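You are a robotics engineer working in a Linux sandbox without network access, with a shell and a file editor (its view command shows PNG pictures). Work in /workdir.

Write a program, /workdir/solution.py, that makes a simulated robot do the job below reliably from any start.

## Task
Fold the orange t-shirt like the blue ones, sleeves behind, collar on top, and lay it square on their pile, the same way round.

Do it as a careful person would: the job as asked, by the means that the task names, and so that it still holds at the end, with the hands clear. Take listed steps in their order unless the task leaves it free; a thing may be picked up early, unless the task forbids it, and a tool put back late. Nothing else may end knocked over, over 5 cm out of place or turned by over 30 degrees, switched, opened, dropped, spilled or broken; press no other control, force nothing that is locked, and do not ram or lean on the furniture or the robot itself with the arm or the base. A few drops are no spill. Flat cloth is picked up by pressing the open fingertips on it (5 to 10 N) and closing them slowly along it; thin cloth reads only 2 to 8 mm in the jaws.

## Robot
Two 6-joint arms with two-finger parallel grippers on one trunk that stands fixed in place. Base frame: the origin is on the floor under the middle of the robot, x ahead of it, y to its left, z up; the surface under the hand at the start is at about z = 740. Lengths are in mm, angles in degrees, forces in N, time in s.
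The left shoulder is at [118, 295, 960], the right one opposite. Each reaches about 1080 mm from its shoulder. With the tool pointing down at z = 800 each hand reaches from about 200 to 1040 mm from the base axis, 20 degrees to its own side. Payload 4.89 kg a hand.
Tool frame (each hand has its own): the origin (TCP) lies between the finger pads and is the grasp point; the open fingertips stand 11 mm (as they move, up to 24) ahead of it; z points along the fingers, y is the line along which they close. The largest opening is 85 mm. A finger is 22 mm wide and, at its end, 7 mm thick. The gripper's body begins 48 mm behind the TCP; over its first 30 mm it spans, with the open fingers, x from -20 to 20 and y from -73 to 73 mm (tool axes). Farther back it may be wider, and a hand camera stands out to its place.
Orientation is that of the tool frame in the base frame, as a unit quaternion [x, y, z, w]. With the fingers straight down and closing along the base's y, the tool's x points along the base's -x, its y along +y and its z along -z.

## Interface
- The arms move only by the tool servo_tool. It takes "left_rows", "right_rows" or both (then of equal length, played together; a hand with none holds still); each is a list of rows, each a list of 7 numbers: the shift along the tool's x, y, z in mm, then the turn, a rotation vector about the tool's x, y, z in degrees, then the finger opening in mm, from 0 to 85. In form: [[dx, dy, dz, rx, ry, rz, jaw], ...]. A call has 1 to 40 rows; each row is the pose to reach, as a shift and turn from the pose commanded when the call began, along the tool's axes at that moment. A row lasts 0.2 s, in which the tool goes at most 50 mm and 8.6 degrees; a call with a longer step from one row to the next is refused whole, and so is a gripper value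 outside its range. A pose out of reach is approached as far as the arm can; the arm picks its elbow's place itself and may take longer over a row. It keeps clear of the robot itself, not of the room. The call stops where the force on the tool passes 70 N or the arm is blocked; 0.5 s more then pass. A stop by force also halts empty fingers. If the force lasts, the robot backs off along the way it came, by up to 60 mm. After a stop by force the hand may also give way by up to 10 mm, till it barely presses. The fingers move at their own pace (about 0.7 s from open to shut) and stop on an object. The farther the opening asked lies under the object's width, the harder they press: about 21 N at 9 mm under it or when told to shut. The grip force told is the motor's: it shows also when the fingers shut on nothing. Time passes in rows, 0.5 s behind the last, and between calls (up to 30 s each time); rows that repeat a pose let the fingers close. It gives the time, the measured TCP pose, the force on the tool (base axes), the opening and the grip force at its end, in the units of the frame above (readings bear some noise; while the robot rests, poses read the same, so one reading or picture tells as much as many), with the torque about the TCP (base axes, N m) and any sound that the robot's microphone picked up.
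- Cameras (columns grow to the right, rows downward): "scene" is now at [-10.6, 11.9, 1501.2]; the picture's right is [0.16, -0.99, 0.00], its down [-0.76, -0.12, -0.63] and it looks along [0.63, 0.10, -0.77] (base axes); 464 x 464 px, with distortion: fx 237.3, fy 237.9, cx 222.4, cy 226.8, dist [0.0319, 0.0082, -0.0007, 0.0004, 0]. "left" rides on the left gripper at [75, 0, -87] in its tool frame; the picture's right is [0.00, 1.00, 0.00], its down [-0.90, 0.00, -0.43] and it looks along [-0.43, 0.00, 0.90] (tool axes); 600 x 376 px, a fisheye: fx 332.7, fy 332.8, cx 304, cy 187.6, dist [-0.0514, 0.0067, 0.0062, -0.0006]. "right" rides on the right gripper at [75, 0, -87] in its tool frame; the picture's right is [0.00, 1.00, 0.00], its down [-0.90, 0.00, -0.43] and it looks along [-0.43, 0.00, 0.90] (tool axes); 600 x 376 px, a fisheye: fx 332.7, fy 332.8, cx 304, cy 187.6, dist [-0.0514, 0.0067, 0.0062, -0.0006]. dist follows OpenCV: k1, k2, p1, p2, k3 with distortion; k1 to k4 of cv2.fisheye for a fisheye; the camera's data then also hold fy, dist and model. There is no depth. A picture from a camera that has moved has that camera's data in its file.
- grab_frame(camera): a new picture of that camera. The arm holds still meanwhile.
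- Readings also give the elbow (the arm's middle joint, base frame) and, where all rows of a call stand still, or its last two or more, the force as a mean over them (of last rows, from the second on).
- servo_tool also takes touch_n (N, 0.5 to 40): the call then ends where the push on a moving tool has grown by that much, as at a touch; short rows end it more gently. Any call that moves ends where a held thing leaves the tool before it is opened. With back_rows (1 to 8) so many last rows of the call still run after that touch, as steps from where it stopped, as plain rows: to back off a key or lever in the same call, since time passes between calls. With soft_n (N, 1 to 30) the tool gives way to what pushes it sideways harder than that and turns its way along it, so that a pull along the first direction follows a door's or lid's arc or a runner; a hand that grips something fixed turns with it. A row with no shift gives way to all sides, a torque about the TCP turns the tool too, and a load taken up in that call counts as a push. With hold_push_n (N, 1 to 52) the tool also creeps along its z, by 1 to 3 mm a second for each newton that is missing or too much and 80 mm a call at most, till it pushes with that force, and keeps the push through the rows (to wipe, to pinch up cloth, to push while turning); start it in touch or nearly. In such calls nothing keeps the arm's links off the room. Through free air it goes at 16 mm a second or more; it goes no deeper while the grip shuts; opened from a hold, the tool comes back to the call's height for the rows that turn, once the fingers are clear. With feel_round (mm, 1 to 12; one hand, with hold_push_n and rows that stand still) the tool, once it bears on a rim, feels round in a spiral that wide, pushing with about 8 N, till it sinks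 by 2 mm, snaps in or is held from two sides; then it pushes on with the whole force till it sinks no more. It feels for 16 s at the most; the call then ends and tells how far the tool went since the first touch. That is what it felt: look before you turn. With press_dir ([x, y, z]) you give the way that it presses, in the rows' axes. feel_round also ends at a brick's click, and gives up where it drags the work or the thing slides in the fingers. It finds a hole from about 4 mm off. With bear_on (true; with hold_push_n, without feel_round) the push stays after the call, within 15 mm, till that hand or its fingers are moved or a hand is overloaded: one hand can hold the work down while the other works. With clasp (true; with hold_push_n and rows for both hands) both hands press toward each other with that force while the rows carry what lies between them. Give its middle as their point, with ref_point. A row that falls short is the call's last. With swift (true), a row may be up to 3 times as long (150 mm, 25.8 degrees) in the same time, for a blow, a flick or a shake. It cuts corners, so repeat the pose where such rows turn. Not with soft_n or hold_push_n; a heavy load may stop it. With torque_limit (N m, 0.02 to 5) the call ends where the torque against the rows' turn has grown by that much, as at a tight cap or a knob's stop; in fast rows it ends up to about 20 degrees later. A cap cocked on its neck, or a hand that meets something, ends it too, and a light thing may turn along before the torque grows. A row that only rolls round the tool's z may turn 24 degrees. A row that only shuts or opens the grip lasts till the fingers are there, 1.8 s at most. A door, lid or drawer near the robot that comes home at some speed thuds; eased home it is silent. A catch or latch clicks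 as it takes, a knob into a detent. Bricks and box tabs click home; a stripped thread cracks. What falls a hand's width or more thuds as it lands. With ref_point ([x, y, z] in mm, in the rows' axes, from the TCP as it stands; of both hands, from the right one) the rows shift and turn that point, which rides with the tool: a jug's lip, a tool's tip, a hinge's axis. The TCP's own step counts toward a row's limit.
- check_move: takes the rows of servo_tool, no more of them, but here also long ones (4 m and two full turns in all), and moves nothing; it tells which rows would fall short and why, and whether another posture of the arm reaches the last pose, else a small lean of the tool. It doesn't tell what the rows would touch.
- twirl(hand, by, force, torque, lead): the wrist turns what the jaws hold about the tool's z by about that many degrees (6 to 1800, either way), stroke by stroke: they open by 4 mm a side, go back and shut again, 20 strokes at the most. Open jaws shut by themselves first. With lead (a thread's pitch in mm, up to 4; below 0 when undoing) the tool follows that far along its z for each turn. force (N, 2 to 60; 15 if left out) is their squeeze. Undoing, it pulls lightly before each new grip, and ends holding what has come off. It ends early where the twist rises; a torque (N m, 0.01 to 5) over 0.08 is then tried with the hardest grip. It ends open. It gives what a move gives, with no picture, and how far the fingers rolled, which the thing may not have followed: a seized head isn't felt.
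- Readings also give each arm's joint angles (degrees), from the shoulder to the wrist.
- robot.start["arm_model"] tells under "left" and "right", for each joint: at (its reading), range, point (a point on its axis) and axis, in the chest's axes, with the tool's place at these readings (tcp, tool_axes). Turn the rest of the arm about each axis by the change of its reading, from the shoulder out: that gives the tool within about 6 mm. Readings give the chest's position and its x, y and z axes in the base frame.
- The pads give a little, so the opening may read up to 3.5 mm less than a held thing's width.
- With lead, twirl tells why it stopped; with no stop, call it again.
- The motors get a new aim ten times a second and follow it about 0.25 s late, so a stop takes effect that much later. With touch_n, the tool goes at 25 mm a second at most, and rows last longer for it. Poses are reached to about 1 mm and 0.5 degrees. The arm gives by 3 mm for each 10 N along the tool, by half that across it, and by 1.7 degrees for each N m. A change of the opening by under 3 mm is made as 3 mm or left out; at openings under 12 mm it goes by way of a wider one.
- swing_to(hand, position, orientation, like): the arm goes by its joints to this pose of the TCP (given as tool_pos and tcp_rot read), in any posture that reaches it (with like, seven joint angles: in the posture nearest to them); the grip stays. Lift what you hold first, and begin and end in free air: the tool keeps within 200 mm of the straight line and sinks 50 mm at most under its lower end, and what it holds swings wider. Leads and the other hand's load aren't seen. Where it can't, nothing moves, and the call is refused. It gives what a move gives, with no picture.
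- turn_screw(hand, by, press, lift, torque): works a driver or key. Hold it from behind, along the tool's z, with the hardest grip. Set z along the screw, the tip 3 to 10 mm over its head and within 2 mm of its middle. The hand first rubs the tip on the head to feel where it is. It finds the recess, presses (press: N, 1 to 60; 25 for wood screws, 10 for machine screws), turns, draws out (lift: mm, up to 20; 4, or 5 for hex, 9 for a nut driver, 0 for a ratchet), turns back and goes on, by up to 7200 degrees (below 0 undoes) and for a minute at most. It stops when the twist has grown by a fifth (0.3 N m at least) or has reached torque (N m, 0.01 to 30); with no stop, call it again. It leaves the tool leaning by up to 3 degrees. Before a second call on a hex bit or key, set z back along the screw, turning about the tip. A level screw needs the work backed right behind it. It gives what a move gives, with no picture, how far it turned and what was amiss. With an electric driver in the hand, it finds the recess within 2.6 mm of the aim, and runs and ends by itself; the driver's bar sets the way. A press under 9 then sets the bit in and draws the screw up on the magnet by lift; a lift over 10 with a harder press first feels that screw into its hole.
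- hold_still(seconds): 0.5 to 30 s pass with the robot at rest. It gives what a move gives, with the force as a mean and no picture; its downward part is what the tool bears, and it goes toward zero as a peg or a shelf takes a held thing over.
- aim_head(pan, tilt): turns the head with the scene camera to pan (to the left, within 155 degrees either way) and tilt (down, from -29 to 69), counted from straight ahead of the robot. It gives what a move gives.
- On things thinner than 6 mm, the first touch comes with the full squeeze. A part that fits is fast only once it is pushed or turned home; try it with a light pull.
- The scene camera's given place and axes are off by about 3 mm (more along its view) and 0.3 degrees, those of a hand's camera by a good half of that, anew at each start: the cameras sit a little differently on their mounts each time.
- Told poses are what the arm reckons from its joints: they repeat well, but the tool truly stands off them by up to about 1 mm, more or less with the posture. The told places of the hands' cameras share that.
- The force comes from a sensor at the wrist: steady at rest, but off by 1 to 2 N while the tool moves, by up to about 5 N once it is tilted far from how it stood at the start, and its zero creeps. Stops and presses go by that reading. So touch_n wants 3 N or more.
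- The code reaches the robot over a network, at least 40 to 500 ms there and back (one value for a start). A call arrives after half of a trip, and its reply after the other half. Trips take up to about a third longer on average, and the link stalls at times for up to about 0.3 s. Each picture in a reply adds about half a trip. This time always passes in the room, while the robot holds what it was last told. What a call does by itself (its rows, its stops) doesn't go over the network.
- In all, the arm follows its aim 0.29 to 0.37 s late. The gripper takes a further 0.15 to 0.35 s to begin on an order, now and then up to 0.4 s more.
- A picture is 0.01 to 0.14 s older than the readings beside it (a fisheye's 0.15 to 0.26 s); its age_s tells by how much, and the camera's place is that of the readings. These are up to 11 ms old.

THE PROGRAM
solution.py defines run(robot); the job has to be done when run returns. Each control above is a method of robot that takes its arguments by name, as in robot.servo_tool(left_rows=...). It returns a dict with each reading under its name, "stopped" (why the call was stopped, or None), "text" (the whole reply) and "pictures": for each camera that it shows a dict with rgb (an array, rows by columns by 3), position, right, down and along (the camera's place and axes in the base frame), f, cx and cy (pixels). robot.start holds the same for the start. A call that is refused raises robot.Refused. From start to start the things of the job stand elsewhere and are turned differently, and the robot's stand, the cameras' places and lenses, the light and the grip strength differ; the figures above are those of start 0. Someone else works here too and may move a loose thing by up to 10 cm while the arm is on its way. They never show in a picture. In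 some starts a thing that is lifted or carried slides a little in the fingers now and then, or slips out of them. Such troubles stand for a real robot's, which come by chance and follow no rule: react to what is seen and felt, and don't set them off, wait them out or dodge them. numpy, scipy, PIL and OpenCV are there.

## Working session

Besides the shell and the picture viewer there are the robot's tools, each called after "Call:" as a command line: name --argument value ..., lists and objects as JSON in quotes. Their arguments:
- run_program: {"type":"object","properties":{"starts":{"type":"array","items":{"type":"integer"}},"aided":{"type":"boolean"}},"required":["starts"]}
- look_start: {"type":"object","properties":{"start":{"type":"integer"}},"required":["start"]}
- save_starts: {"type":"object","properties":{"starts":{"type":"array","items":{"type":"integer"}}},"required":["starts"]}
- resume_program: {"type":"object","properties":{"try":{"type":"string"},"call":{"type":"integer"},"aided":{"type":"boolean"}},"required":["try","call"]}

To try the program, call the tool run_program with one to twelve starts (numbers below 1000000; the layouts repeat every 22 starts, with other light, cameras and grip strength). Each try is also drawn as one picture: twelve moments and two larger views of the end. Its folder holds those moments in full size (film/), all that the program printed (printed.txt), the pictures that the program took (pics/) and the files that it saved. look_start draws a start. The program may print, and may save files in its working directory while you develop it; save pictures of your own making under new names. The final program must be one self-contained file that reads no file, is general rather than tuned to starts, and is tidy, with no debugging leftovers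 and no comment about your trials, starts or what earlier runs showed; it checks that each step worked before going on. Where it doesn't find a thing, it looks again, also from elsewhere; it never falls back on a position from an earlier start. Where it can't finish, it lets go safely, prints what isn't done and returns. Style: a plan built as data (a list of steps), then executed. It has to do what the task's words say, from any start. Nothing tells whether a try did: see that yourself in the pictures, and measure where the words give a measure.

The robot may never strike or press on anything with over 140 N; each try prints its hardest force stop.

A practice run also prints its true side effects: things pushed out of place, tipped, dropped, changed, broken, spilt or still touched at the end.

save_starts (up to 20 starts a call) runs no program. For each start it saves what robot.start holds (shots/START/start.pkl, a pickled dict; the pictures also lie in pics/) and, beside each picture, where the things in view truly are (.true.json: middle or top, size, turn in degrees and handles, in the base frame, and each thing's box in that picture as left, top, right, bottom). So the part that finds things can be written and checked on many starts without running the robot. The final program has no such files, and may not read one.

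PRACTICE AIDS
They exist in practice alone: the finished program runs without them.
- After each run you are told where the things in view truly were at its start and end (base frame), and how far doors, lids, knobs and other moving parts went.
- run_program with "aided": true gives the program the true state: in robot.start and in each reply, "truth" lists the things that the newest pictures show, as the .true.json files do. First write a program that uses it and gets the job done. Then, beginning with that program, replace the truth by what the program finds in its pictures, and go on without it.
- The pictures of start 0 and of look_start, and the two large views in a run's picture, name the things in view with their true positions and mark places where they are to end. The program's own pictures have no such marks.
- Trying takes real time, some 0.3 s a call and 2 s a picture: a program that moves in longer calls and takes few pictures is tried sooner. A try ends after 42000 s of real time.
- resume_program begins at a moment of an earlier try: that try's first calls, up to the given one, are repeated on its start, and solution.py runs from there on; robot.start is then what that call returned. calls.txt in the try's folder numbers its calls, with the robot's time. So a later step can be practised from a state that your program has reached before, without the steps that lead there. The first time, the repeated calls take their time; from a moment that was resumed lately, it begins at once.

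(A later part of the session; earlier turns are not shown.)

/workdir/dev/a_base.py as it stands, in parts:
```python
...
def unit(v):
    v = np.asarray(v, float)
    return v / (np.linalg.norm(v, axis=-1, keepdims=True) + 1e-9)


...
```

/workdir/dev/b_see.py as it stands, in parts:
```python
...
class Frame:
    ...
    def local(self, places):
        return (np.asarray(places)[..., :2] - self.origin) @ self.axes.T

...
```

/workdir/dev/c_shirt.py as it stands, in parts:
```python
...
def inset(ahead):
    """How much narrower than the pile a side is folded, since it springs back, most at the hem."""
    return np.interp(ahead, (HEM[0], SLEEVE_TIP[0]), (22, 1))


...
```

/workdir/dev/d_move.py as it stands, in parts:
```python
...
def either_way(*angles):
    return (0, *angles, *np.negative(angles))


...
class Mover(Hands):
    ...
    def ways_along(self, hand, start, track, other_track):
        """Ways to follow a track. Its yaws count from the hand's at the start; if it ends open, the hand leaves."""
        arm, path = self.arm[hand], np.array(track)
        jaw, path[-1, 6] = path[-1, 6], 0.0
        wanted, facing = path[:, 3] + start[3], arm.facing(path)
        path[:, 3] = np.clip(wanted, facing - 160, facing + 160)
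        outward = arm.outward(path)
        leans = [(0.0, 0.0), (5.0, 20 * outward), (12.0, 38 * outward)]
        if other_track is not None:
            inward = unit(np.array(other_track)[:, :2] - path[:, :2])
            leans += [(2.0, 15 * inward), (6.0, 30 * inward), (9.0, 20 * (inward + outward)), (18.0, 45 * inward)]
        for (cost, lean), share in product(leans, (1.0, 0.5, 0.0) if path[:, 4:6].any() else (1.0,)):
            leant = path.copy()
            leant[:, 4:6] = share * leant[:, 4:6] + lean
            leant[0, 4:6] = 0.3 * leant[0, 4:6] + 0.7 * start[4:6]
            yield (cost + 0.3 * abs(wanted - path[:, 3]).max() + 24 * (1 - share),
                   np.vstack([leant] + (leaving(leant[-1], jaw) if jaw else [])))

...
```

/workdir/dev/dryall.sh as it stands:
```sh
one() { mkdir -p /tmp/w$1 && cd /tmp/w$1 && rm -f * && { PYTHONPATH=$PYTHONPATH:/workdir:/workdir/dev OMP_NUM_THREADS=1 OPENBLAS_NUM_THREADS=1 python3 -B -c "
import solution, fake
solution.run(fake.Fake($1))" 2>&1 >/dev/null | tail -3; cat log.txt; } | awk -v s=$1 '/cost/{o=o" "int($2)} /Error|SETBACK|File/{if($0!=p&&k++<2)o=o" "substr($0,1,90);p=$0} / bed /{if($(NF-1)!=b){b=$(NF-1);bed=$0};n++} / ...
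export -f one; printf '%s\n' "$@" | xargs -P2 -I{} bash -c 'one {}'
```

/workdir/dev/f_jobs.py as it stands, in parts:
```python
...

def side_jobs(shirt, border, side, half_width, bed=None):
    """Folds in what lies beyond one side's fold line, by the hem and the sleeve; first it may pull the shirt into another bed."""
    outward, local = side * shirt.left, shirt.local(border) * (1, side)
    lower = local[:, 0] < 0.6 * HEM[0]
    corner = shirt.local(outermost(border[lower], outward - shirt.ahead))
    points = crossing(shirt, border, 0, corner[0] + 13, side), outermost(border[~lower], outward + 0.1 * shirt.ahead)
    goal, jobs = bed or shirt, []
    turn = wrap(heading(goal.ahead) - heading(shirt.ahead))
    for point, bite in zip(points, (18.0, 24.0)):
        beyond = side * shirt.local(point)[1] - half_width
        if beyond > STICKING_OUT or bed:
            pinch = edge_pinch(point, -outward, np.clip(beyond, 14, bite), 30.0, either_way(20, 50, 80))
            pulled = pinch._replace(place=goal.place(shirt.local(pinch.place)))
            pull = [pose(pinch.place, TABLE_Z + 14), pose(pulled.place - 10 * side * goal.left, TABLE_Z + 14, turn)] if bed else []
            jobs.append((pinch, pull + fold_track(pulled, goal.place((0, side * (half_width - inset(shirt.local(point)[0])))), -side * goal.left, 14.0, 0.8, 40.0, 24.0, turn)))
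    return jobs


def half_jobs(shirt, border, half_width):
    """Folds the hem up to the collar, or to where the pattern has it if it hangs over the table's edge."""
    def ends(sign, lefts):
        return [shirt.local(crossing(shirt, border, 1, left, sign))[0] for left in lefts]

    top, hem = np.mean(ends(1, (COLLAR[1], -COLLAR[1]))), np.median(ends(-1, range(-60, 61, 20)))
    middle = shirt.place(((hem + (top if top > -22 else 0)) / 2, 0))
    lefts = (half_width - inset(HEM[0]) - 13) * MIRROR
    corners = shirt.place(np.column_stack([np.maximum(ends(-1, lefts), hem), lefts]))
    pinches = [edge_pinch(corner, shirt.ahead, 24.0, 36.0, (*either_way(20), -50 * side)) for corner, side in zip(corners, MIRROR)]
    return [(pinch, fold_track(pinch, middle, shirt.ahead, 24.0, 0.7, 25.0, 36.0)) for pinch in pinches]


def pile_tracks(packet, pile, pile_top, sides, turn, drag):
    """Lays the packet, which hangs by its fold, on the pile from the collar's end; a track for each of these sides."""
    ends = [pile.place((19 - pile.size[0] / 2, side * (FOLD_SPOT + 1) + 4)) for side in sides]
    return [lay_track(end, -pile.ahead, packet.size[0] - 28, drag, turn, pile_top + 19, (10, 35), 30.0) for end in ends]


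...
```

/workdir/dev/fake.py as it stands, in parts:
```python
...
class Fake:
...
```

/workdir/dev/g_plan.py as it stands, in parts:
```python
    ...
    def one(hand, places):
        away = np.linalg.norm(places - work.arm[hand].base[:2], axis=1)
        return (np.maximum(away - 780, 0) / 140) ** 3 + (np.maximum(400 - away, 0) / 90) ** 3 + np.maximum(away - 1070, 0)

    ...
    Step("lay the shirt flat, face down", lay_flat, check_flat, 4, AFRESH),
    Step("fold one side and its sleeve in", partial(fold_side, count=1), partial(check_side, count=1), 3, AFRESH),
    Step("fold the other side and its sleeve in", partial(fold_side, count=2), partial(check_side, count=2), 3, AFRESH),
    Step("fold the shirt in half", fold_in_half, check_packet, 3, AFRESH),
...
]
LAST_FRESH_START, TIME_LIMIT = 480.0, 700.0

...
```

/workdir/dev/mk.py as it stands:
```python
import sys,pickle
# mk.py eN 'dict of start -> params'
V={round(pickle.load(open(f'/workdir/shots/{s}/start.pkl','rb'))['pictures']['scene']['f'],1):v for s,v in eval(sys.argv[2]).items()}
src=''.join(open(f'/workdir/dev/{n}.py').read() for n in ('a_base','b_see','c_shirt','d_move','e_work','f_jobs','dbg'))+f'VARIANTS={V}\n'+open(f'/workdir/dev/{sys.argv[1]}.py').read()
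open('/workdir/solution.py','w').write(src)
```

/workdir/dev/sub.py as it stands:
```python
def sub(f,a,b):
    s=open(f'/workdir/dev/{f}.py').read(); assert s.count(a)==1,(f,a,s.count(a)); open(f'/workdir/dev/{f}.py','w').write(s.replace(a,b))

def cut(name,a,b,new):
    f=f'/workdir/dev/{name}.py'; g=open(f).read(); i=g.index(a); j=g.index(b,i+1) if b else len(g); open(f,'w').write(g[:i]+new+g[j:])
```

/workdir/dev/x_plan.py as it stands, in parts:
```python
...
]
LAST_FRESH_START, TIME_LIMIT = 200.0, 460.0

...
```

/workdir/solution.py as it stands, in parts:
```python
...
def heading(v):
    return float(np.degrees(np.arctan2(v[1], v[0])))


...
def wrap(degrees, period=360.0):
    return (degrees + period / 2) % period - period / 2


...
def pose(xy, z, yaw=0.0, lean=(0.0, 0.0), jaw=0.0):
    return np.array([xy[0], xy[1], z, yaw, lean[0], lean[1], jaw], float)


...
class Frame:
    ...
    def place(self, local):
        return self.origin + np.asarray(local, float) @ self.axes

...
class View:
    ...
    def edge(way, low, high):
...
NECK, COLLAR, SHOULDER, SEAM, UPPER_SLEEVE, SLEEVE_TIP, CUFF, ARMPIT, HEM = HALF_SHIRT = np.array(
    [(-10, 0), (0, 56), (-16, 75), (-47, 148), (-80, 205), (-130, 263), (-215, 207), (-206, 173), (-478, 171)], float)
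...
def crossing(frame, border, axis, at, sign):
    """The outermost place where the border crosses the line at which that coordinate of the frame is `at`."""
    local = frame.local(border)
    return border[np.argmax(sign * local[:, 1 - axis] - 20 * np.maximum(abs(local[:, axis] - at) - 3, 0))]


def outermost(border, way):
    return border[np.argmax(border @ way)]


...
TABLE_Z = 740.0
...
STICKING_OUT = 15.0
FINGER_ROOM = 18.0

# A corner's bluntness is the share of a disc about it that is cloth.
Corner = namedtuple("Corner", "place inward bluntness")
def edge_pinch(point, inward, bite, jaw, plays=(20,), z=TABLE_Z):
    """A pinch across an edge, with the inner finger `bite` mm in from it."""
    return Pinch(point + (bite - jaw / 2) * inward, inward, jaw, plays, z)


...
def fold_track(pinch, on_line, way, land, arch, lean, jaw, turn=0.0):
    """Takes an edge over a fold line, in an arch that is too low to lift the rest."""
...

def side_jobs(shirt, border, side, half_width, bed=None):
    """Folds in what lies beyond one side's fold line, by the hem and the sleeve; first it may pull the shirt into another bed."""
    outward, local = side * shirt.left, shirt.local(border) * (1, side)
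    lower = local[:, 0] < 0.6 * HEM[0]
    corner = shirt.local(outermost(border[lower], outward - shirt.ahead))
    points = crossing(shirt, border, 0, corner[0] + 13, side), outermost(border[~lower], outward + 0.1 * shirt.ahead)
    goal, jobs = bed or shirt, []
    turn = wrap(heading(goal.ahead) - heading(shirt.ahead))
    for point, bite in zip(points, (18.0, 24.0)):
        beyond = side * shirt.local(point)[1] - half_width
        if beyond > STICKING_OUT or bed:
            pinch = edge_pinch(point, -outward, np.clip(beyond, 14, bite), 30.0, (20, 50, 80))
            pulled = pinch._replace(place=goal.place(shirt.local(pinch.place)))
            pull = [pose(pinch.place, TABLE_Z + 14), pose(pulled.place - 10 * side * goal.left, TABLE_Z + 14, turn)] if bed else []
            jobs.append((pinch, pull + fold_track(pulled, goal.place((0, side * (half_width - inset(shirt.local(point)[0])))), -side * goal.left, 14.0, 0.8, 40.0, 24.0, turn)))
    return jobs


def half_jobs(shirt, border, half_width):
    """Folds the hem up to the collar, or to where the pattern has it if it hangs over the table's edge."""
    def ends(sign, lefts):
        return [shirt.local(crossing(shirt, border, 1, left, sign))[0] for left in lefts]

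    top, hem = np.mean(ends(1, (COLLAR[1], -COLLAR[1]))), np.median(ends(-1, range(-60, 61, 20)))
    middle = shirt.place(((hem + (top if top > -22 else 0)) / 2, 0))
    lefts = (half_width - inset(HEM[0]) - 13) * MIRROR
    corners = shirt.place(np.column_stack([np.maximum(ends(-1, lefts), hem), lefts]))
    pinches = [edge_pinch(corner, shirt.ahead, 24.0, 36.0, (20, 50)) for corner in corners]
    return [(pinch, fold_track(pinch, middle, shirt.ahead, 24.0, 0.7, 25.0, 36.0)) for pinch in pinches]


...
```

```bash
cd /workdir && grep -n "def unit" -A3 dev/a_base.py && python3 - <<'E'
exec(open('/workdir/dev/sub.py').read())
sub('d_move','''        """Ways to follow a track. Its yaws count from the hand's at the start; if it ends open, the hand leaves."""''',
'''        """Ways to follow a track. Its yaws count from the hand's at the start; if it ends open, the hand leaves.

        A hand that has pinched at a slant twists the cloth if it is set upright again.
        """''')
sub('d_move','leans = [(0.0, 0.0), (5.0','leans = [(0.0, 0 * outward), (5.0')
sub('d_move','''            yield (cost + 0.3 * abs(wanted - path[:, 3]).max() + 24 * (1 - share),''',
'''            righted = np.max((start[4:6] - lean) @ unit(start[4:6]))
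            yield (cost + 0.3 * abs(wanted - path[:, 3]).max() + 24 * (1 - share) + max(righted - 18, 0),''')
g=open('dev/g_plan.py').read(); f=open('dev/f_jobs.py').read()
i=f.index('def side_jobs'); j=f.index('def pile_tracks')
sj=f[i:j].replace('(*either_way(20), -50 * side)','(*either_way(20), -V.get("skew", 50) * side)').replace('half_width - inset(shirt.local(point)[0])','half_width - (V.get("more", 0) if bed else 0) - inset(shirt.local(point)[0])')
open('dev/x_plan.py','w').write(sj+g.replace('480.0, 700.0','200.0, 460.0'))
E
python3 dev/mk.py x_plan "{s:dict(skew=(50,10)[i%2],more=(0,8)[i//2%2]) for i,s in enumerate(range(1088,1331,22))}" && bash dev/dryall.sh 1110 1088; grep "cost\|skew" /tmp/w1088/log.txt /tmp/w1110/log.txt
```

```text
24:def unit(v):
25-    v = np.asarray(v, float)
26-    return v / (np.linalg.norm(v, axis=-1, keepdims=True) + 1e-9)
27-
== 1088:   bed [ 667. -482.] -125 74.0 370.0 False n=27 | 14 171 66 22 | #122 99s t=127.5
== 1110:   bed [ 667. -482.] -125 74.0 383.0 False n=28 | 14 171 79 22 | #122 102s t=127.7
/tmp/w1088/log.txt:   {'sidejaw': 24, 'halfjaw': 36, 'hlean': 25, 'skew': 50, 'more': 0}
/tmp/w1088/log.txt:   cost 14.1 [('l', [56.0, 0.0, 0.0], [45.0, 11.0, 8.0]), ('r', [56.0, 0.0, 0.0], [45.0, -28.0, 28.0])]
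/tmp/w1088/log.txt:   cost 171.0 [('r', [45.0, 21.0, 21.0], [45.0, 47.0, -19.0])]
/tmp/w1088/log.txt:   cost 66.3 [('l', [-44.0, 0.0, -0.0], [-44.0, 17.0, 18.0]), ('r', [86.0, 3.0, 42.0], [86.0, -5.0, 39.0])]
/tmp/w1088/log.txt:   cost 22.2 [('l', [-44.0, 0.0, -0.0], [-151.0, 20.0, -65.0], [-151.0, 4.0, -38.0]), ('r', [136.0, -11.0, 10.0], [29.0, 5.0, -9.0], [29.0, 17.0, -31.0])]
/tmp/w1110/log.txt:   {'sidejaw': 24, 'halfjaw': 36, 'hlean': 25, 'skew': 10, 'more': 0}
/tmp/w1110/log.txt:   cost 14.0 [('l', [56.0, 0.0, 0.0], [45.0, 11.0, 8.0]), ('r', [56.0, 0.0, 0.0], [45.0, -28.0, 28.0])]
/tmp/w1110/log.txt:   cost 171.0 [('r', [46.0, 21.0, 22.0], [46.0, 47.0, -19.0])]
/tmp/w1110/log.txt:   cost 79.1 [('l', [-44.0, 22.0, -21.0], [-44.0, 39.0, -2.0]), ('r', [156.0, 27.0, -12.0], [152.0, 9.0, 9.0])]
/tmp/w1110/log.txt:   cost 22.6 [('l', [-44.0, 11.0, -10.0], [-151.0, 31.0, -54.0], [-151.0, 27.0, -48.0]), ('r', [136.0, 0.0, -0.0], [29.0, 5.0, -9.0], [29.0, 17.0, -31.0])]
```

Call:
run_program --starts '[1088,1110,1132,1154,1176,1198,1220,1242,1264,1286,1308,1330]' --aided true

```text
start 1088: the program ran to its end; ended at 372 s after 156 calls; force stops 0; side effects: none; picture: runs/021_start1088/film.png
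truly, at the start (base frame, mm): orange t-shirt middle [741.0, -317.0, 770.0], its own corners (two of the hem, then the upper outer ends) [[711.0, -243.0, 742.0], [711.0, -326.0, 745.0], [665.0, -359.0, 741.0], [779.0, -219.0, 741.0]], the middle of its top edge [781.0, -411.0, 749.0], 17% lying open; folded blue t-shirt middle [533.0, -528.0, 771.0], turned -151.0 degrees; folded blue t-shirt middle [539.0, -535.0, 750.0], turned -154.0 degrees
truly, at the end (base frame, mm): orange t-shirt middle [523.0, -510.0, 793.0], its own corners (two of the hem, then the upper outer ends) [[622.0, -602.0, 795.0], [525.0, -665.0, 785.0], [543.0, -503.0, 786.0], [509.0, -521.0, 796.0]], the middle of its top edge [599.0, -600.0, 798.0], 29% lying open; folded blue t-shirt middle [532.0, -522.0, 771.0], turned -147.0 degrees; folded blue t-shirt middle [535.0, -527.0, 750.0], turned -149.0 degrees
Setback (open the shirt out): the collar does not lie open yet.
Setback (fold the other side and its sleeve in): something still sticks out at the side.

start 1110: the program ran to its end; ended at 461 s after 189 calls; force stops 0; side effects: none; picture: runs/021_start1110/film.png
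truly, at the start (base frame, mm): orange t-shirt middle [741.0, -317.0, 770.0], its own corners (two of the hem, then the upper outer ends) [[711.0, -243.0, 742.0], [711.0, -326.0, 745.0], [665.0, -359.0, 741.0], [779.0, -219.0, 741.0]], the middle of its top edge [781.0, -411.0, 749.0], 17% lying open; folded blue t-shirt middle [533.0, -528.0, 771.0], turned -151.0 degrees; folded blue t-shirt middle [539.0, -535.0, 750.0], turned -154.0 degrees
truly, at the end (base frame, mm): orange t-shirt middle [535.0, -511.0, 795.0], its own corners (two of the hem, then the upper outer ends) [[652.0, -559.0, 790.0], [502.0, -638.0, 797.0], [555.0, -474.0, 789.0], [572.0, -553.0, 787.0]], the middle of its top edge [584.0, -615.0, 783.0], 29% lying open; folded blue t-shirt middle [532.0, -522.0, 771.0], turned -148.0 degrees; folded blue t-shirt middle [536.0, -530.0, 750.0], turned -151.0 degrees
Setback (open the shirt out): the collar does not lie open yet.
Setback (lay the shirt flat, face down): the shirt does not lie flat.
Setback (lay the shirt flat, face down): the shoulders do not lie open.
Setback (fold the other side and its sleeve in): something still sticks out at the side.
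Setback (lay the shirt square on the pile, collar on top): the shirt does not lie square on the pile.
Not done: lay the shirt square on the pile, collar on top; leave the pile where it stood

start 1132: the program ran to its end; ended at 398 s after 174 calls; force stops 0; side effects: none; picture: runs/021_start1132/film.png
truly, at the start (base frame, mm): orange t-shirt middle [741.0, -317.0, 770.0], its own corners (two of the hem, then the upper outer ends) [[711.0, -243.0, 742.0], [711.0, -326.0, 745.0], [665.0, -359.0, 741.0], [779.0, -219.0, 741.0]], the middle of its top edge [781.0, -411.0, 749.0], 17% lying open; folded blue t-shirt middle [533.0, -528.0, 771.0], turned -151.0 degrees; folded blue t-shirt middle [539.0, -535.0, 750.0], turned -154.0 degrees
truly, at the end (base frame, mm): orange t-shirt middle [540.0, -525.0, 794.0], its own corners (two of the hem, then the upper outer ends) [[648.0, -590.0, 789.0], [538.0, -657.0, 783.0], [527.0, -561.0, 788.0], [531.0, -529.0, 801.0]], the middle of its top edge [627.0, -618.0, 787.0], 30% lying open; folded blue t-shirt middle [537.0, -529.0, 771.0], turned -143.0 degrees; folded blue t-shirt middle [540.0, -532.0, 750.0], turned -146.0 degrees
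Setback (lay the shirt flat, face down): the shirt does not lie flat.
Setback (lay the shirt flat, face down): the shoulders do not lie open.
Setback (fold the other side and its sleeve in): something still sticks out at the side.
Setback (lay the shirt square on the pile, collar on top): the shirt has not kept its shape.
Not done: lay the shirt square on the pile, collar on top; leave the pile where it stood

start 1154: the program ran to its end; ended at 305 s after 139 calls; force stops 0; side effects: none; picture: runs/021_start1154/film.png
truly, at the start (base frame, mm): orange t-shirt middle [741.0, -318.0, 770.0], its own corners (two of the hem, then the upper outer ends) [[711.0, -243.0, 742.0], [711.0, -326.0, 745.0], [665.0, -359.0, 741.0], [779.0, -220.0, 741.0]], the middle of its top edge [781.0, -411.0, 749.0], 17% lying open; folded blue t-shirt middle [532.0, -528.0, 771.0], turned -151.0 degrees; folded blue t-shirt middle [539.0, -535.0, 750.0], turned -154.0 degrees
truly, at the end (base frame, mm): orange t-shirt middle [543.0, -502.0, 794.0], its own corners (two of the hem, then the upper outer ends) [[624.0, -556.0, 803.0], [543.0, -650.0, 797.0], [544.0, -481.0, 786.0], [538.0, -554.0, 789.0]], the middle of its top edge [607.0, -604.0, 789.0], 28% lying open; folded blue t-shirt middle [535.0, -520.0, 771.0], turned -146.0 degrees; folded blue t-shirt middle [537.0, -526.0, 750.0], turned -148.0 degrees
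Setback (fold the other side and its sleeve in): something still sticks out at the side.
Setback (lay the shirt square on the pile, collar on top): the shirt does not lie square on the pile.
Not done: lay the shirt square on the pile, collar on top; leave the pile where it stood

start 1176: the program ran to its end; ended at 344 s after 154 calls; force stops 0; side effects: none; picture: runs/021_start1176/film.png
truly, at the start (base frame, mm): orange t-shirt middle [741.0, -318.0, 770.0], its own corners (two of the hem, then the upper outer ends) [[711.0, -243.0, 742.0], [711.0, -326.0, 745.0], [665.0, -359.0, 741.0], [779.0, -220.0, 741.0]], the middle of its top edge [781.0, -411.0, 749.0], 17% lying open; folded blue t-shirt middle [532.0, -528.0, 771.0], turned -151.0 degrees; folded blue t-shirt middle [539.0, -535.0, 750.0], turned -154.0 degrees
truly, at the end (base frame, mm): orange t-shirt middle [524.0, -516.0, 794.0], its own corners (two of the hem, then the upper outer ends) [[591.0, -593.0, 796.0], [514.0, -651.0, 794.0], [532.0, -487.0, 786.0], [543.0, -546.0, 798.0]], the middle of its top edge [590.0, -621.0, 784.0], 30% lying open; folded blue t-shirt middle [532.0, -522.0, 771.0], turned -146.0 degrees; folded blue t-shirt middle [535.0, -527.0, 750.0], turned -148.0 degrees
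Setback (open the shirt out): the collar does not lie open yet.
Setback (fold the other side and its sleeve in): something still sticks out at the side.
Setback (lay the shirt square on the pile, collar on top): the shirt has not kept its shape.
Not done: lay the shirt square on the pile, collar on top; leave the pile where it stood

start 1198: the program ran to its end; ended at 304 s after 138 calls; force stops 0; side effects: none; picture: runs/021_start1198/film.png
truly, at the start (base frame, mm): orange t-shirt middle [741.0, -317.0, 770.0], its own corners (two of the hem, then the upper outer ends) [[711.0, -243.0, 742.0], [711.0, -326.0, 745.0], [665.0, -359.0, 741.0], [779.0, -219.0, 741.0]], the middle of its top edge [781.0, -411.0, 749.0], 17% lying open; folded blue t-shirt middle [533.0, -528.0, 771.0], turned -151.0 degrees; folded blue t-shirt middle [539.0, -535.0, 750.0], turned -154.0 degrees
truly, at the end (base frame, mm): orange t-shirt middle [524.0, -511.0, 793.0], its own corners (two of the hem, then the upper outer ends) [[622.0, -592.0, 791.0], [505.0, -668.0, 777.0], [545.0, -533.0, 786.0], [516.0, -549.0, 792.0]], the middle of its top edge [590.0, -605.0, 795.0], 30% lying open; folded blue t-shirt middle [528.0, -519.0, 771.0], turned -148.0 degrees; folded blue t-shirt middle [533.0, -527.0, 750.0], turned -151.0 degrees
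Setback (fold the other side and its sleeve in): something still sticks out at the side.
Setback (lay the shirt square on the pile, collar on top): the shirt has not kept its shape.
Not done: lay the shirt square on the pile, collar on top; leave the pile where it stood

start 1220: the program ran to its end; ended at 347 s after 139 calls; force stops 0; side effects: none; picture: runs/021_start1220/film.png
truly, at the start (base frame, mm): orange t-shirt middle [741.0, -317.0, 770.0], its own corners (two of the hem, then the upper outer ends) [[711.0, -243.0, 742.0], [711.0, -326.0, 745.0], [665.0, -359.0, 741.0], [779.0, -219.0, 741.0]], the middle of its top edge [781.0, -411.0, 749.0], 17% lying open; folded blue t-shirt middle [533.0, -528.0, 771.0], turned -151.0 degrees; folded blue t-shirt middle [539.0, -535.0, 750.0], turned -154.0 degrees
truly, at the end (base frame, mm): orange t-shirt middle [519.0, -502.0, 795.0], its own corners (two of the hem, then the upper outer ends) [[611.0, -584.0, 797.0], [521.0, -644.0, 796.0], [520.0, -499.0, 786.0], [517.0, -489.0, 807.0]], the middle of its top edge [604.0, -594.0, 796.0], 28% lying open; folded blue t-shirt middle [532.0, -517.0, 771.0], turned -147.0 degrees; folded blue t-shirt middle [534.0, -527.0, 750.0], turned -150.0 degrees
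Setback (fold the other side and its sleeve in): something still sticks out at the side.

start 1242: the program ran to its end; ended at 366 s after 140 calls; force stops 0; side effects: none; picture: runs/021_start1242/film.png
truly, at the start (base frame, mm): orange t-shirt middle [741.0, -318.0, 770.0], its own corners (two of the hem, then the upper outer ends) [[711.0, -243.0, 742.0], [711.0, -326.0, 745.0], [665.0, -359.0, 741.0], [779.0, -220.0, 741.0]], the middle of its top edge [781.0, -411.0, 749.0], 17% lying open; folded blue t-shirt middle [532.0, -528.0, 771.0], turned -151.0 degrees; folded blue t-shirt middle [539.0, -535.0, 750.0], turned -154.0 degrees
truly, at the end (base frame, mm): orange t-shirt middle [540.0, -514.0, 794.0], its own corners (two of the hem, then the upper outer ends) [[627.0, -563.0, 786.0], [520.0, -666.0, 777.0], [533.0, -537.0, 792.0], [537.0, -553.0, 804.0]], the middle of its top edge [619.0, -612.0, 780.0], 30% lying open; folded blue t-shirt middle [535.0, -523.0, 771.0], turned -145.0 degrees; folded blue t-shirt middle [536.0, -526.0, 750.0], turned -147.0 degrees
Setback (fold the other side and its sleeve in): something still sticks out at the side.
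Setback (lay the shirt square on the pile, collar on top): the shirt does not lie square on the pile.
Not done: lay the shirt square on the pile, collar on top; leave the pile where it stood

start 1264: the program ran to its end; ended at 312 s after 138 calls; force stops 0; side effects: none; picture: runs/021_start1264/film.png
truly, at the start (base frame, mm): orange t-shirt middle [741.0, -318.0, 770.0], its own corners (two of the hem, then the upper outer ends) [[711.0, -243.0, 742.0], [711.0, -326.0, 745.0], [665.0, -359.0, 741.0], [779.0, -220.0, 741.0]], the middle of its top edge [781.0, -411.0, 749.0], 17% lying open; folded blue t-shirt middle [532.0, -528.0, 771.0], turned -151.0 degrees; folded blue t-shirt middle [539.0, -535.0, 750.0], turned -154.0 degrees
truly, at the end (base frame, mm): orange t-shirt middle [537.0, -522.0, 793.0], its own corners (two of the hem, then the upper outer ends) [[623.0, -604.0, 786.0], [518.0, -686.0, 779.0], [561.0, -568.0, 789.0], [542.0, -529.0, 792.0]], the middle of its top edge [603.0, -615.0, 789.0], 30% lying open; folded blue t-shirt middle [534.0, -526.0, 771.0], turned -145.0 degrees; folded blue t-shirt middle [536.0, -531.0, 750.0], turned -148.0 degrees
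Setback (fold the other side and its sleeve in): something still sticks out at the side.
Setback (lay the shirt square on the pile, collar on top): the shirt does not lie square on the pile.
Not done: lay the shirt square on the pile, collar on top; leave the pile where it stood

start 1286: the program ran to its end; ended at 334 s after 137 calls; force stops 0; side effects: none; picture: runs/021_start1286/film.png
truly, at the start (base frame, mm): orange t-shirt middle [741.0, -317.0, 770.0], its own corners (two of the hem, then the upper outer ends) [[711.0, -243.0, 742.0], [711.0, -326.0, 745.0], [665.0, -359.0, 741.0], [779.0, -219.0, 741.0]], the middle of its top edge [781.0, -411.0, 749.0], 17% lying open; folded blue t-shirt middle [533.0, -528.0, 771.0], turned -151.0 degrees; folded blue t-shirt middle [539.0, -535.0, 750.0], turned -154.0 degrees
truly, at the end (base frame, mm): orange t-shirt middle [523.0, -516.0, 794.0], its own corners (two of the hem, then the upper outer ends) [[630.0, -594.0, 788.0], [548.0, -643.0, 786.0], [529.0, -513.0, 789.0], [527.0, -560.0, 792.0]], the middle of its top edge [593.0, -619.0, 785.0], 28% lying open; folded blue t-shirt middle [533.0, -521.0, 771.0], turned -145.0 degrees; folded blue t-shirt middle [535.0, -524.0, 750.0], turned -147.0 degrees
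Setback (fold the other side and its sleeve in): something still sticks out at the side.

start 1308: the program ran to its end; ended at 316 s after 137 calls; force stops 0; side effects: none; picture: runs/021_start1308/film.png
truly, at the start (base frame, mm): orange t-shirt middle [741.0, -318.0, 770.0], its own corners (two of the hem, then the upper outer ends) [[711.0, -243.0, 742.0], [711.0, -326.0, 745.0], [665.0, -359.0, 741.0], [779.0, -220.0, 741.0]], the middle of its top edge [781.0, -411.0, 749.0], 17% lying open; folded blue t-shirt middle [532.0, -528.0, 771.0], turned -151.0 degrees; folded blue t-shirt middle [539.0, -535.0, 750.0], turned -154.0 degrees
truly, at the end (base frame, mm): orange t-shirt middle [537.0, -508.0, 793.0], its own corners (two of the hem, then the upper outer ends) [[628.0, -594.0, 799.0], [557.0, -644.0, 791.0], [544.0, -487.0, 789.0], [551.0, -513.0, 800.0]], the middle of its top edge [616.0, -599.0, 804.0], 29% lying open; folded blue t-shirt middle [535.0, -519.0, 771.0], turned -146.0 degrees; folded blue t-shirt middle [535.0, -526.0, 750.0], turned -148.0 degrees
Setback (fold the other side and its sleeve in): something still sticks out at the side.
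Setback (lay the shirt square on the pile, collar on top): the shirt does not lie square on the pile.
Not done: lay the shirt square on the pile, collar on top; leave the pile where it stood

start 1330: the program ran to its end; ended at 337 s after 155 calls; force stops 0; side effects: none; picture: runs/021_start1330/film.png
truly, at the start (base frame, mm): orange t-shirt middle [741.0, -317.0, 770.0], its own corners (two of the hem, then the upper outer ends) [[711.0, -243.0, 742.0], [711.0, -326.0, 745.0], [665.0, -359.0, 741.0], [779.0, -219.0, 741.0]], the middle of its top edge [781.0, -411.0, 749.0], 17% lying open; folded blue t-shirt middle [533.0, -528.0, 771.0], turned -151.0 degrees; folded blue t-shirt middle [539.0, -535.0, 750.0], turned -154.0 degrees
truly, at the end (base frame, mm): orange t-shirt middle [530.0, -517.0, 794.0], its own corners (two of the hem, then the upper outer ends) [[624.0, -594.0, 790.0], [514.0, -654.0, 789.0], [511.0, -525.0, 786.0], [523.0, -542.0, 799.0]], the middle of its top edge [602.0, -617.0, 786.0], 29% lying open; folded blue t-shirt middle [535.0, -521.0, 771.0], turned -145.0 degrees; folded blue t-shirt middle [534.0, -527.0, 750.0], turned -147.0 degrees
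Setback (open the shirt out): the collar does not lie open yet.
Setback (fold the other side and its sleeve in): something still sticks out at the side.
```

```bash
cd /workdir && cp old18/solution_final.py solution.py; i=0; for s in 1088 1176 1264 1132 1220 1308 1110 1198 1286 1154 1242 1330; do echo $s $(grep -h "skew" runs/021_start$s/log.txt | sed "s/.*'skew'//") $(grep -h "packet" runs/021_start$s/log.txt | head -1) $(grep -h "END" runs/021_start$s/log.txt | head -1); done; cat > dev/stages2.py <<'E'
# stages2.py RUN starts...: strip, packet, first END
import sys,re,subprocess
run=sys.argv[1]; out=[]
for s in sys.argv[2:]:
    row={}; n=None
    for l in open(f'/workdir/runs/{run}_start{s}/log.txt'):
        m=re.match(r'#(\d+) pic',l)
        if m: n=m.group(1)
        w=l.split()[0]
        if w in ('side','packet','END'): row[w]=f'{run}s{s}:{n}:{dict(side=745,packet=755,END=795)[w]}'
        if w=='END': break
    row=list(row.values()); out+=(row+row[-1:]*3)[:3]
subprocess.run(['python3','/workdir/dev/zoom.py','6','290','470']+out)
E
python3 dev/stages2.py 021 1088 1176 1264 1132 1220 1308 1110 1198 1286 1154 1242 1330
```

```text
1088 : 50, 'more': 0} packet [241. 215.] -2.2 END size [-3. 20.] ends [[-5.0, 12.0], [-2.0, -10.0]] turn -2.3 out 9 fill 0.92 print 1 4
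1176 : 50, 'more': 0} packet [237. 213.] -2.8 END size [ 1. 24.] ends [[-3.0, 10.0], [-1.0, -14.0]] turn -2.5 out 9 fill 0.93 print -11 -7
1264 : 50, 'more': 0} packet [241. 219.] -4.3 END size [-2. 36.] ends [[-2.0, 21.0], [4.0, -16.0]] turn -6.0 out 11 fill 0.87 print 0 2
1132 : 50, 'more': 8} packet [235. 221.] 0.7 END size [ 5. 21.] ends [[12.0, 14.0], [6.0, -8.0]] turn -0.4 out 14 fill 0.92 print -2 8
1220 : 50, 'more': 8} packet [237. 209.] -3.7 END size [-2. 6.] ends [[-7.0, 1.0], [-4.0, -6.0]] turn -1.8 out 11 fill 0.93 print 0 1
1308 : 50, 'more': 8} packet [245. 218.] -4.8 END size [-2. 17.] ends [[-1.0, 21.0], [1.0, 4.0]] turn 1.2 out 10 fill 0.93 print -3 -3
1110 : 10, 'more': 0} packet [232. 225.] -4.5 END size [ 7. 29.] ends [[1.0, 23.0], [-0.0, -7.0]] turn 2.9 out 11 fill 0.9 print -15 -13
1198 : 10, 'more': 0} packet [248. 215.] -3.7 END size [ 0. 25.] ends [[-5.0, 14.0], [-5.0, -11.0]] turn -1.0 out 6 fill 0.93 print -2 0
1286 : 10, 'more': 0} packet [244. 216.] -1.3 END size [2. 8.] ends [[1.0, -2.0], [-2.0, -10.0]] turn -1.5 out 13 fill 0.94 print -5 0
1154 : 10, 'more': 8} packet [242. 210.] -4.7 END size [-4. 12.] ends [[-6.0, 22.0], [-2.0, 10.0]] turn 0.2 out 7 fill 0.94 print -9 6
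1242 : 10, 'more': 8} packet [250. 226.] -3.4 END size [ 7. 30.] ends [[3.0, 23.0], [-5.0, -7.0]] turn 0.8 out 9 fill 0.92 print -9 6
1330 : 10, 'more': 8} packet [239. 222.] -3.0 END size [-5. 16.] ends [[0.0, 7.0], [1.0, -11.0]] turn -2.3 out 10 fill 0.95 print -11 18
```

View /workdir/pics/a.png

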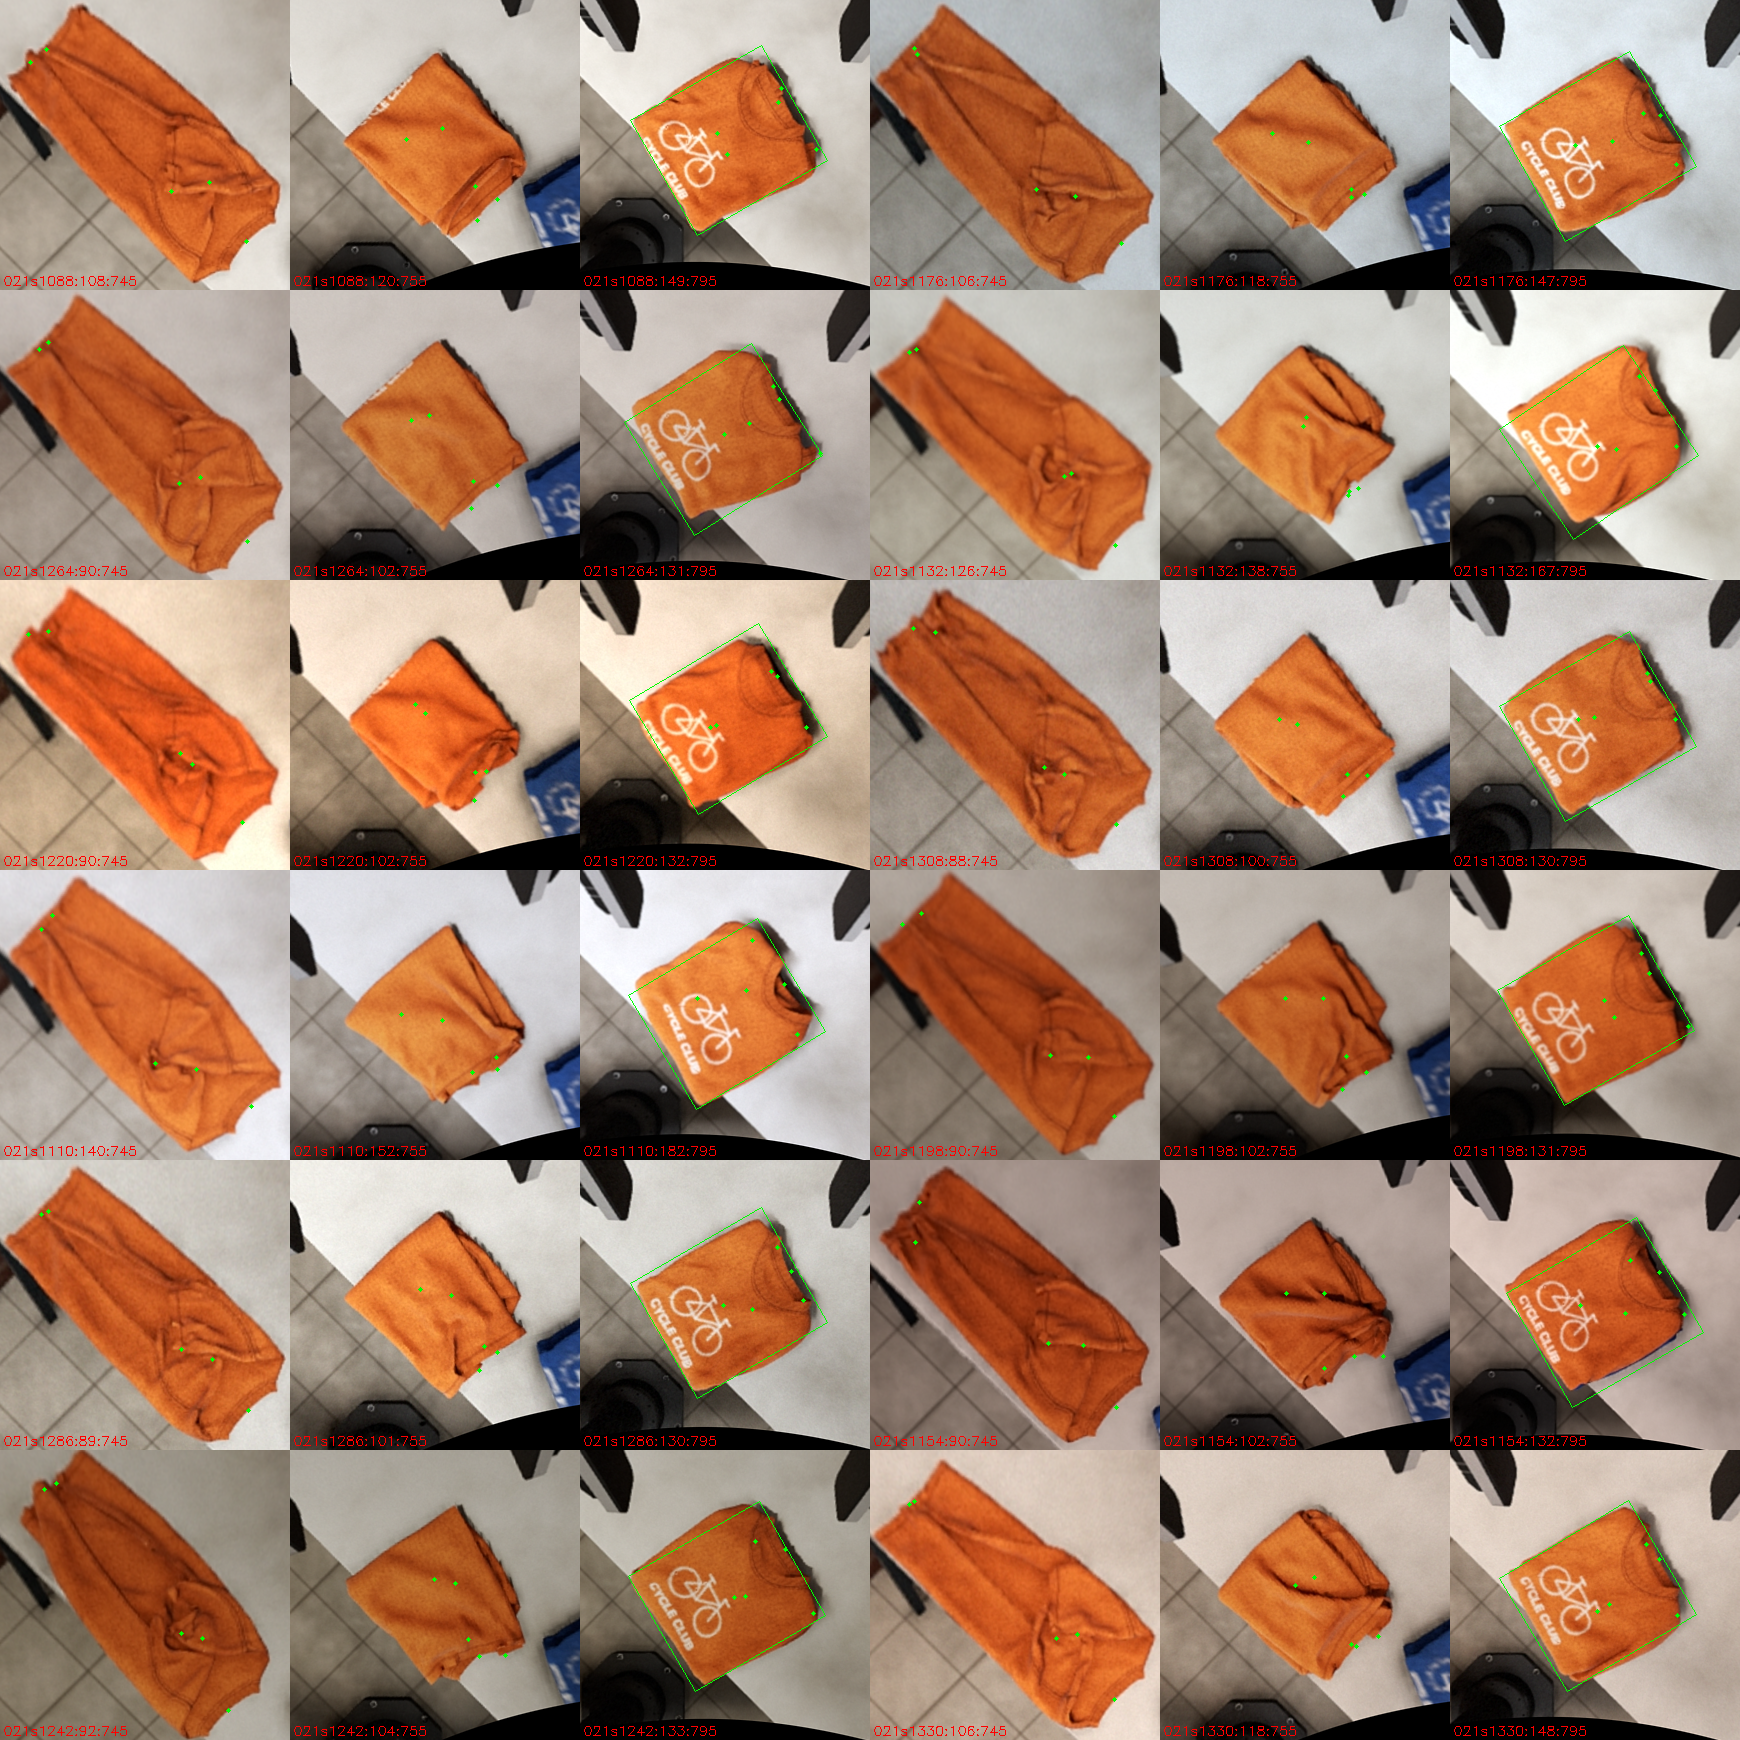

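```bash
cd /workdir; python3 - <<'E'
import re,glob,numpy as np
def rows(run,starts):
    A=[];E=[]
    for s in starts:
        side=None
        for l in open(f'runs/{run}_start{s}/log.txt'):
            w=l.split()
            if w[0]=='side': side=eval(l.split('side')[1])
            if w[0]=='packet': pk=[float(x) for x in re.findall(r'-?\d+\.?\d*',l)]
            if w[0]=='END':
                e=[float(x) for x in re.findall(r'-?\d+\.?\d*',l)]
                A.append(side);E.append(pk+e[:7]+e[-2:]);break
    print(run,starts,len(A)); print(' ',np.mean(A,0).round().tolist(),'max',np.abs(A).max(2).mean(0).round(),np.abs(A).max(2).std(0).round()); print(' ',np.mean(E,0).round(1).tolist(),np.std(E,0).round().tolist())
rows('021',[1088,1176,1264,1110,1198,1286]); rows('021',[1132,1220,1308,1154,1242,1330]); rows('020',[1154,1220,1286,1110,1176,1242,1308,1132,1198,1264,1330])
rows('015',[53,55,56,57,61,64]); rows('015',[102,62]); rows('015',[76,98,120])
E
```

```text
021 [1088, 1176, 1264, 1110, 1198, 1286] 6
  [[104.0, 108.0, 107.0, 104.0, 99.0, 93.0, 84.0], [-104.0, -106.0, -103.0, -102.0, -97.0, -90.0, -86.0]] max [110. 106.] [5. 1.]
  [240.5, 217.2, -3.1, 0.8, 23.7, -2.2, 13.0, -1.0, -11.3, -1.7, -5.3, -2.3] [5.0, 4.0, 1.0, 3.0, 9.0, 2.0, 8.0, 3.0, 3.0, 3.0, 6.0, 6.0]
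021 [1132, 1220, 1308, 1154, 1242, 1330] 6
  [[101.0, 108.0, 106.0, 99.0, 95.0, 88.0, 79.0], [-104.0, -104.0, -100.0, -98.0, -94.0, -88.0, -82.0]] max [108. 106.] [2. 2.]
  [241.3, 217.7, -3.2, -0.2, 17.0, 0.2, 14.7, -0.5, -3.0, -0.4, -5.7, 6.0] [5.0, 6.0, 2.0, 5.0, 7.0, 6.0, 8.0, 4.0, 7.0, 1.0, 4.0, 7.0]
020 [1154, 1220, 1286, 1110, 1176, 1242, 1308, 1132, 1198, 1264, 1330] 11
  [[105.0, 107.0, 105.0, 93.0, 91.0, 90.0, 87.0], [-104.0, -105.0, -100.0, -100.0, -95.0, -88.0, -81.0]] max [108. 105.] [3. 2.]
  [239.2, 214.5, -3.2, -1.6, 16.5, -1.7, 15.5, 1.5, -2.9, 1.0, 0.3, -0.2] [10.0, 6.0, 1.0, 7.0, 5.0, 9.0, 6.0, 3.0, 6.0, 3.0, 8.0, 7.0]
015 [53, 55, 56, 57, 61, 64] 6
  [[101.0, 101.0, 98.0, 96.0, 93.0, 90.0, 85.0], [-101.0, -102.0, -100.0, -98.0, -96.0, -90.0, -84.0]] max [102. 102.] [2. 2.]
  [238.3, 206.0, 1.0, -3.3, 2.0, -8.0, 1.3, -4.8, -1.5, 1.0, -10.0, -1.8] [4.0, 3.0, 1.0, 5.0, 4.0, 11.0, 4.0, 8.0, 3.0, 1.0, 4.0, 7.0]
015 [102, 62] 2
  [[102.0, 100.0, 98.0, 94.0, 93.0, 87.0, 84.0], [-98.0, -100.0, -98.0, -96.0, -92.0, -86.0, -80.0]] max [102. 100.] [0. 1.]
  [237.5, 202.0, 1.4, 1.0, 1.5, -3.0, 0.0, -3.5, -2.0, -0.7, -12.0, 4.0] [2.0, 2.0, 0.0, 4.0, 2.0, 2.0, 1.0, 2.0, 0.0, 0.0, 1.0, 1.0]
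015 [76, 98, 120] 3
  [[98.0, 101.0, 100.0, 101.0, 102.0, 97.0, 85.0], [-100.0, -100.0, -98.0, -97.0, -91.0, -84.0, -82.0]] max [105. 101.] [5. 2.]
  [245.0, 206.7, -2.2, -5.0, 7.0, -12.7, 8.0, -7.0, -1.3, -1.2, -7.7, 4.3] [9.0, 7.0, 1.0, 3.0, 10.0, 2.0, 7.0, 6.0, 6.0, 2.0, 8.0, 0.0]
```

```bash
cd /workdir && python3 - <<'E'
exec(open('/workdir/dev/sub.py').read())
cut('f_jobs','def side_jobs','def half_jobs','''def side_jobs(shirt, border, side, half_width, bed=None):
    """Folds in what lies beyond one side's fold line, by the hem and the sleeve; first it may pull the shirt into another bed."""
    outward, local = side * shirt.left, shirt.local(border) * (1, side)
    lower = local[:, 0] < 0.6 * HEM[0]
    corner = shirt.local(outermost(border[lower], outward - shirt.ahead))
    points = crossing(shirt, border, 0, corner[0] + 13, side), outermost(border[~lower], outward + 0.1 * shirt.ahead)
    goal, jobs = bed or shirt, []
    turn, inward = wrap(heading(goal.ahead) - heading(shirt.ahead)), -side * goal.left
    for point, bite in zip(points, (18.0, 24.0)):
        ahead, out = shirt.local(point) * (1, side)
        if out - half_width > STICKING_OUT or bed:
            pinch = edge_pinch(point, -outward, np.clip(out - half_width, 14, bite), 30.0, either_way(20, 50, 80))
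            pulled = pinch._replace(place=goal.place(shirt.local(pinch.place)))
            pull = [pose(pinch.place, TABLE_Z + 14), pose(pulled.place + 10 * inward, TABLE_Z + 14, turn)] if bed else []
            on_line = goal.origin - (half_width - max(inset(ahead), 0 if jobs else LONE_INSET)) * inward
            jobs.append((pinch, pull + fold_track(pulled, on_line, inward, 14.0, 0.8, 40.0, 24.0, turn)))
    return jobs


''')
sub('f_jobs','FINGER_ROOM = 18.0\n','FINGER_ROOM = 18.0\nLONE_INSET = 14.0  # a sleeve that is folded without the hem springs back further\n')
sub('f_jobs','''    """Folds the hem up to the collar, or to where the pattern has it if it hangs over the table's edge."""''',
'''    """Folds the hem up to the collar, or to where the pattern has it if it hangs over the table's edge.

    Fingers may close slantwise into a corner, but not across it, which would raise a ridge.
    """''')
sub('g_plan','partial(check_side, count=1), 3,','partial(check_side, count=1), 4,')
sub('g_plan','partial(check_side, count=2), 3,','partial(check_side, count=2), 4,')
E
mkdir -p /tmp/cmp/old /tmp/cmp/new
python3 dev/mk.py g_plan "{}" && cp solution.py /tmp/cmp/new/solution.py
python3 - <<'E'
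src=''.join(open(f'/workdir/old18/{n}.py').read() for n in ('a_base','b_see','c_shirt','d_move','e_work','f_jobs','dbg'))+'VARIANTS={}\n'+open('/workdir/old18/g_plan.py').read()
open('/tmp/cmp/old/solution.py','w').write(src)
E
cp old18/solution_final.py solution.py
cat > /tmp/cmp/go.sh <<'E'
one() { v=${1%:*}; s=${1#*:}; mkdir -p /tmp/cmp/$v/w$s && cd /tmp/cmp/$v/w$s && rm -f * && PYTHONPATH=/tmp/cmp/$v:$PYTHONPATH:/workdir/dev OMP_NUM_THREADS=1 OPENBLAS_NUM_THREADS=1 python3 -B -c "
import solution, fake
solution.run(fake.Fake($s))" > out.txt 2>&1; rm -f *.pkl *.png; }
export -f one; for s in $(seq 0 21); do echo old:$s; echo new:$s; done | xargs -P2 -I{} bash -c 'one {}'
E
nproc; bash /tmp/cmp/go.sh; echo done
```

```text
2
Still running in the background as job /tmp/bash_jobs.1000/4dd52f018297 (pid 6934).
```

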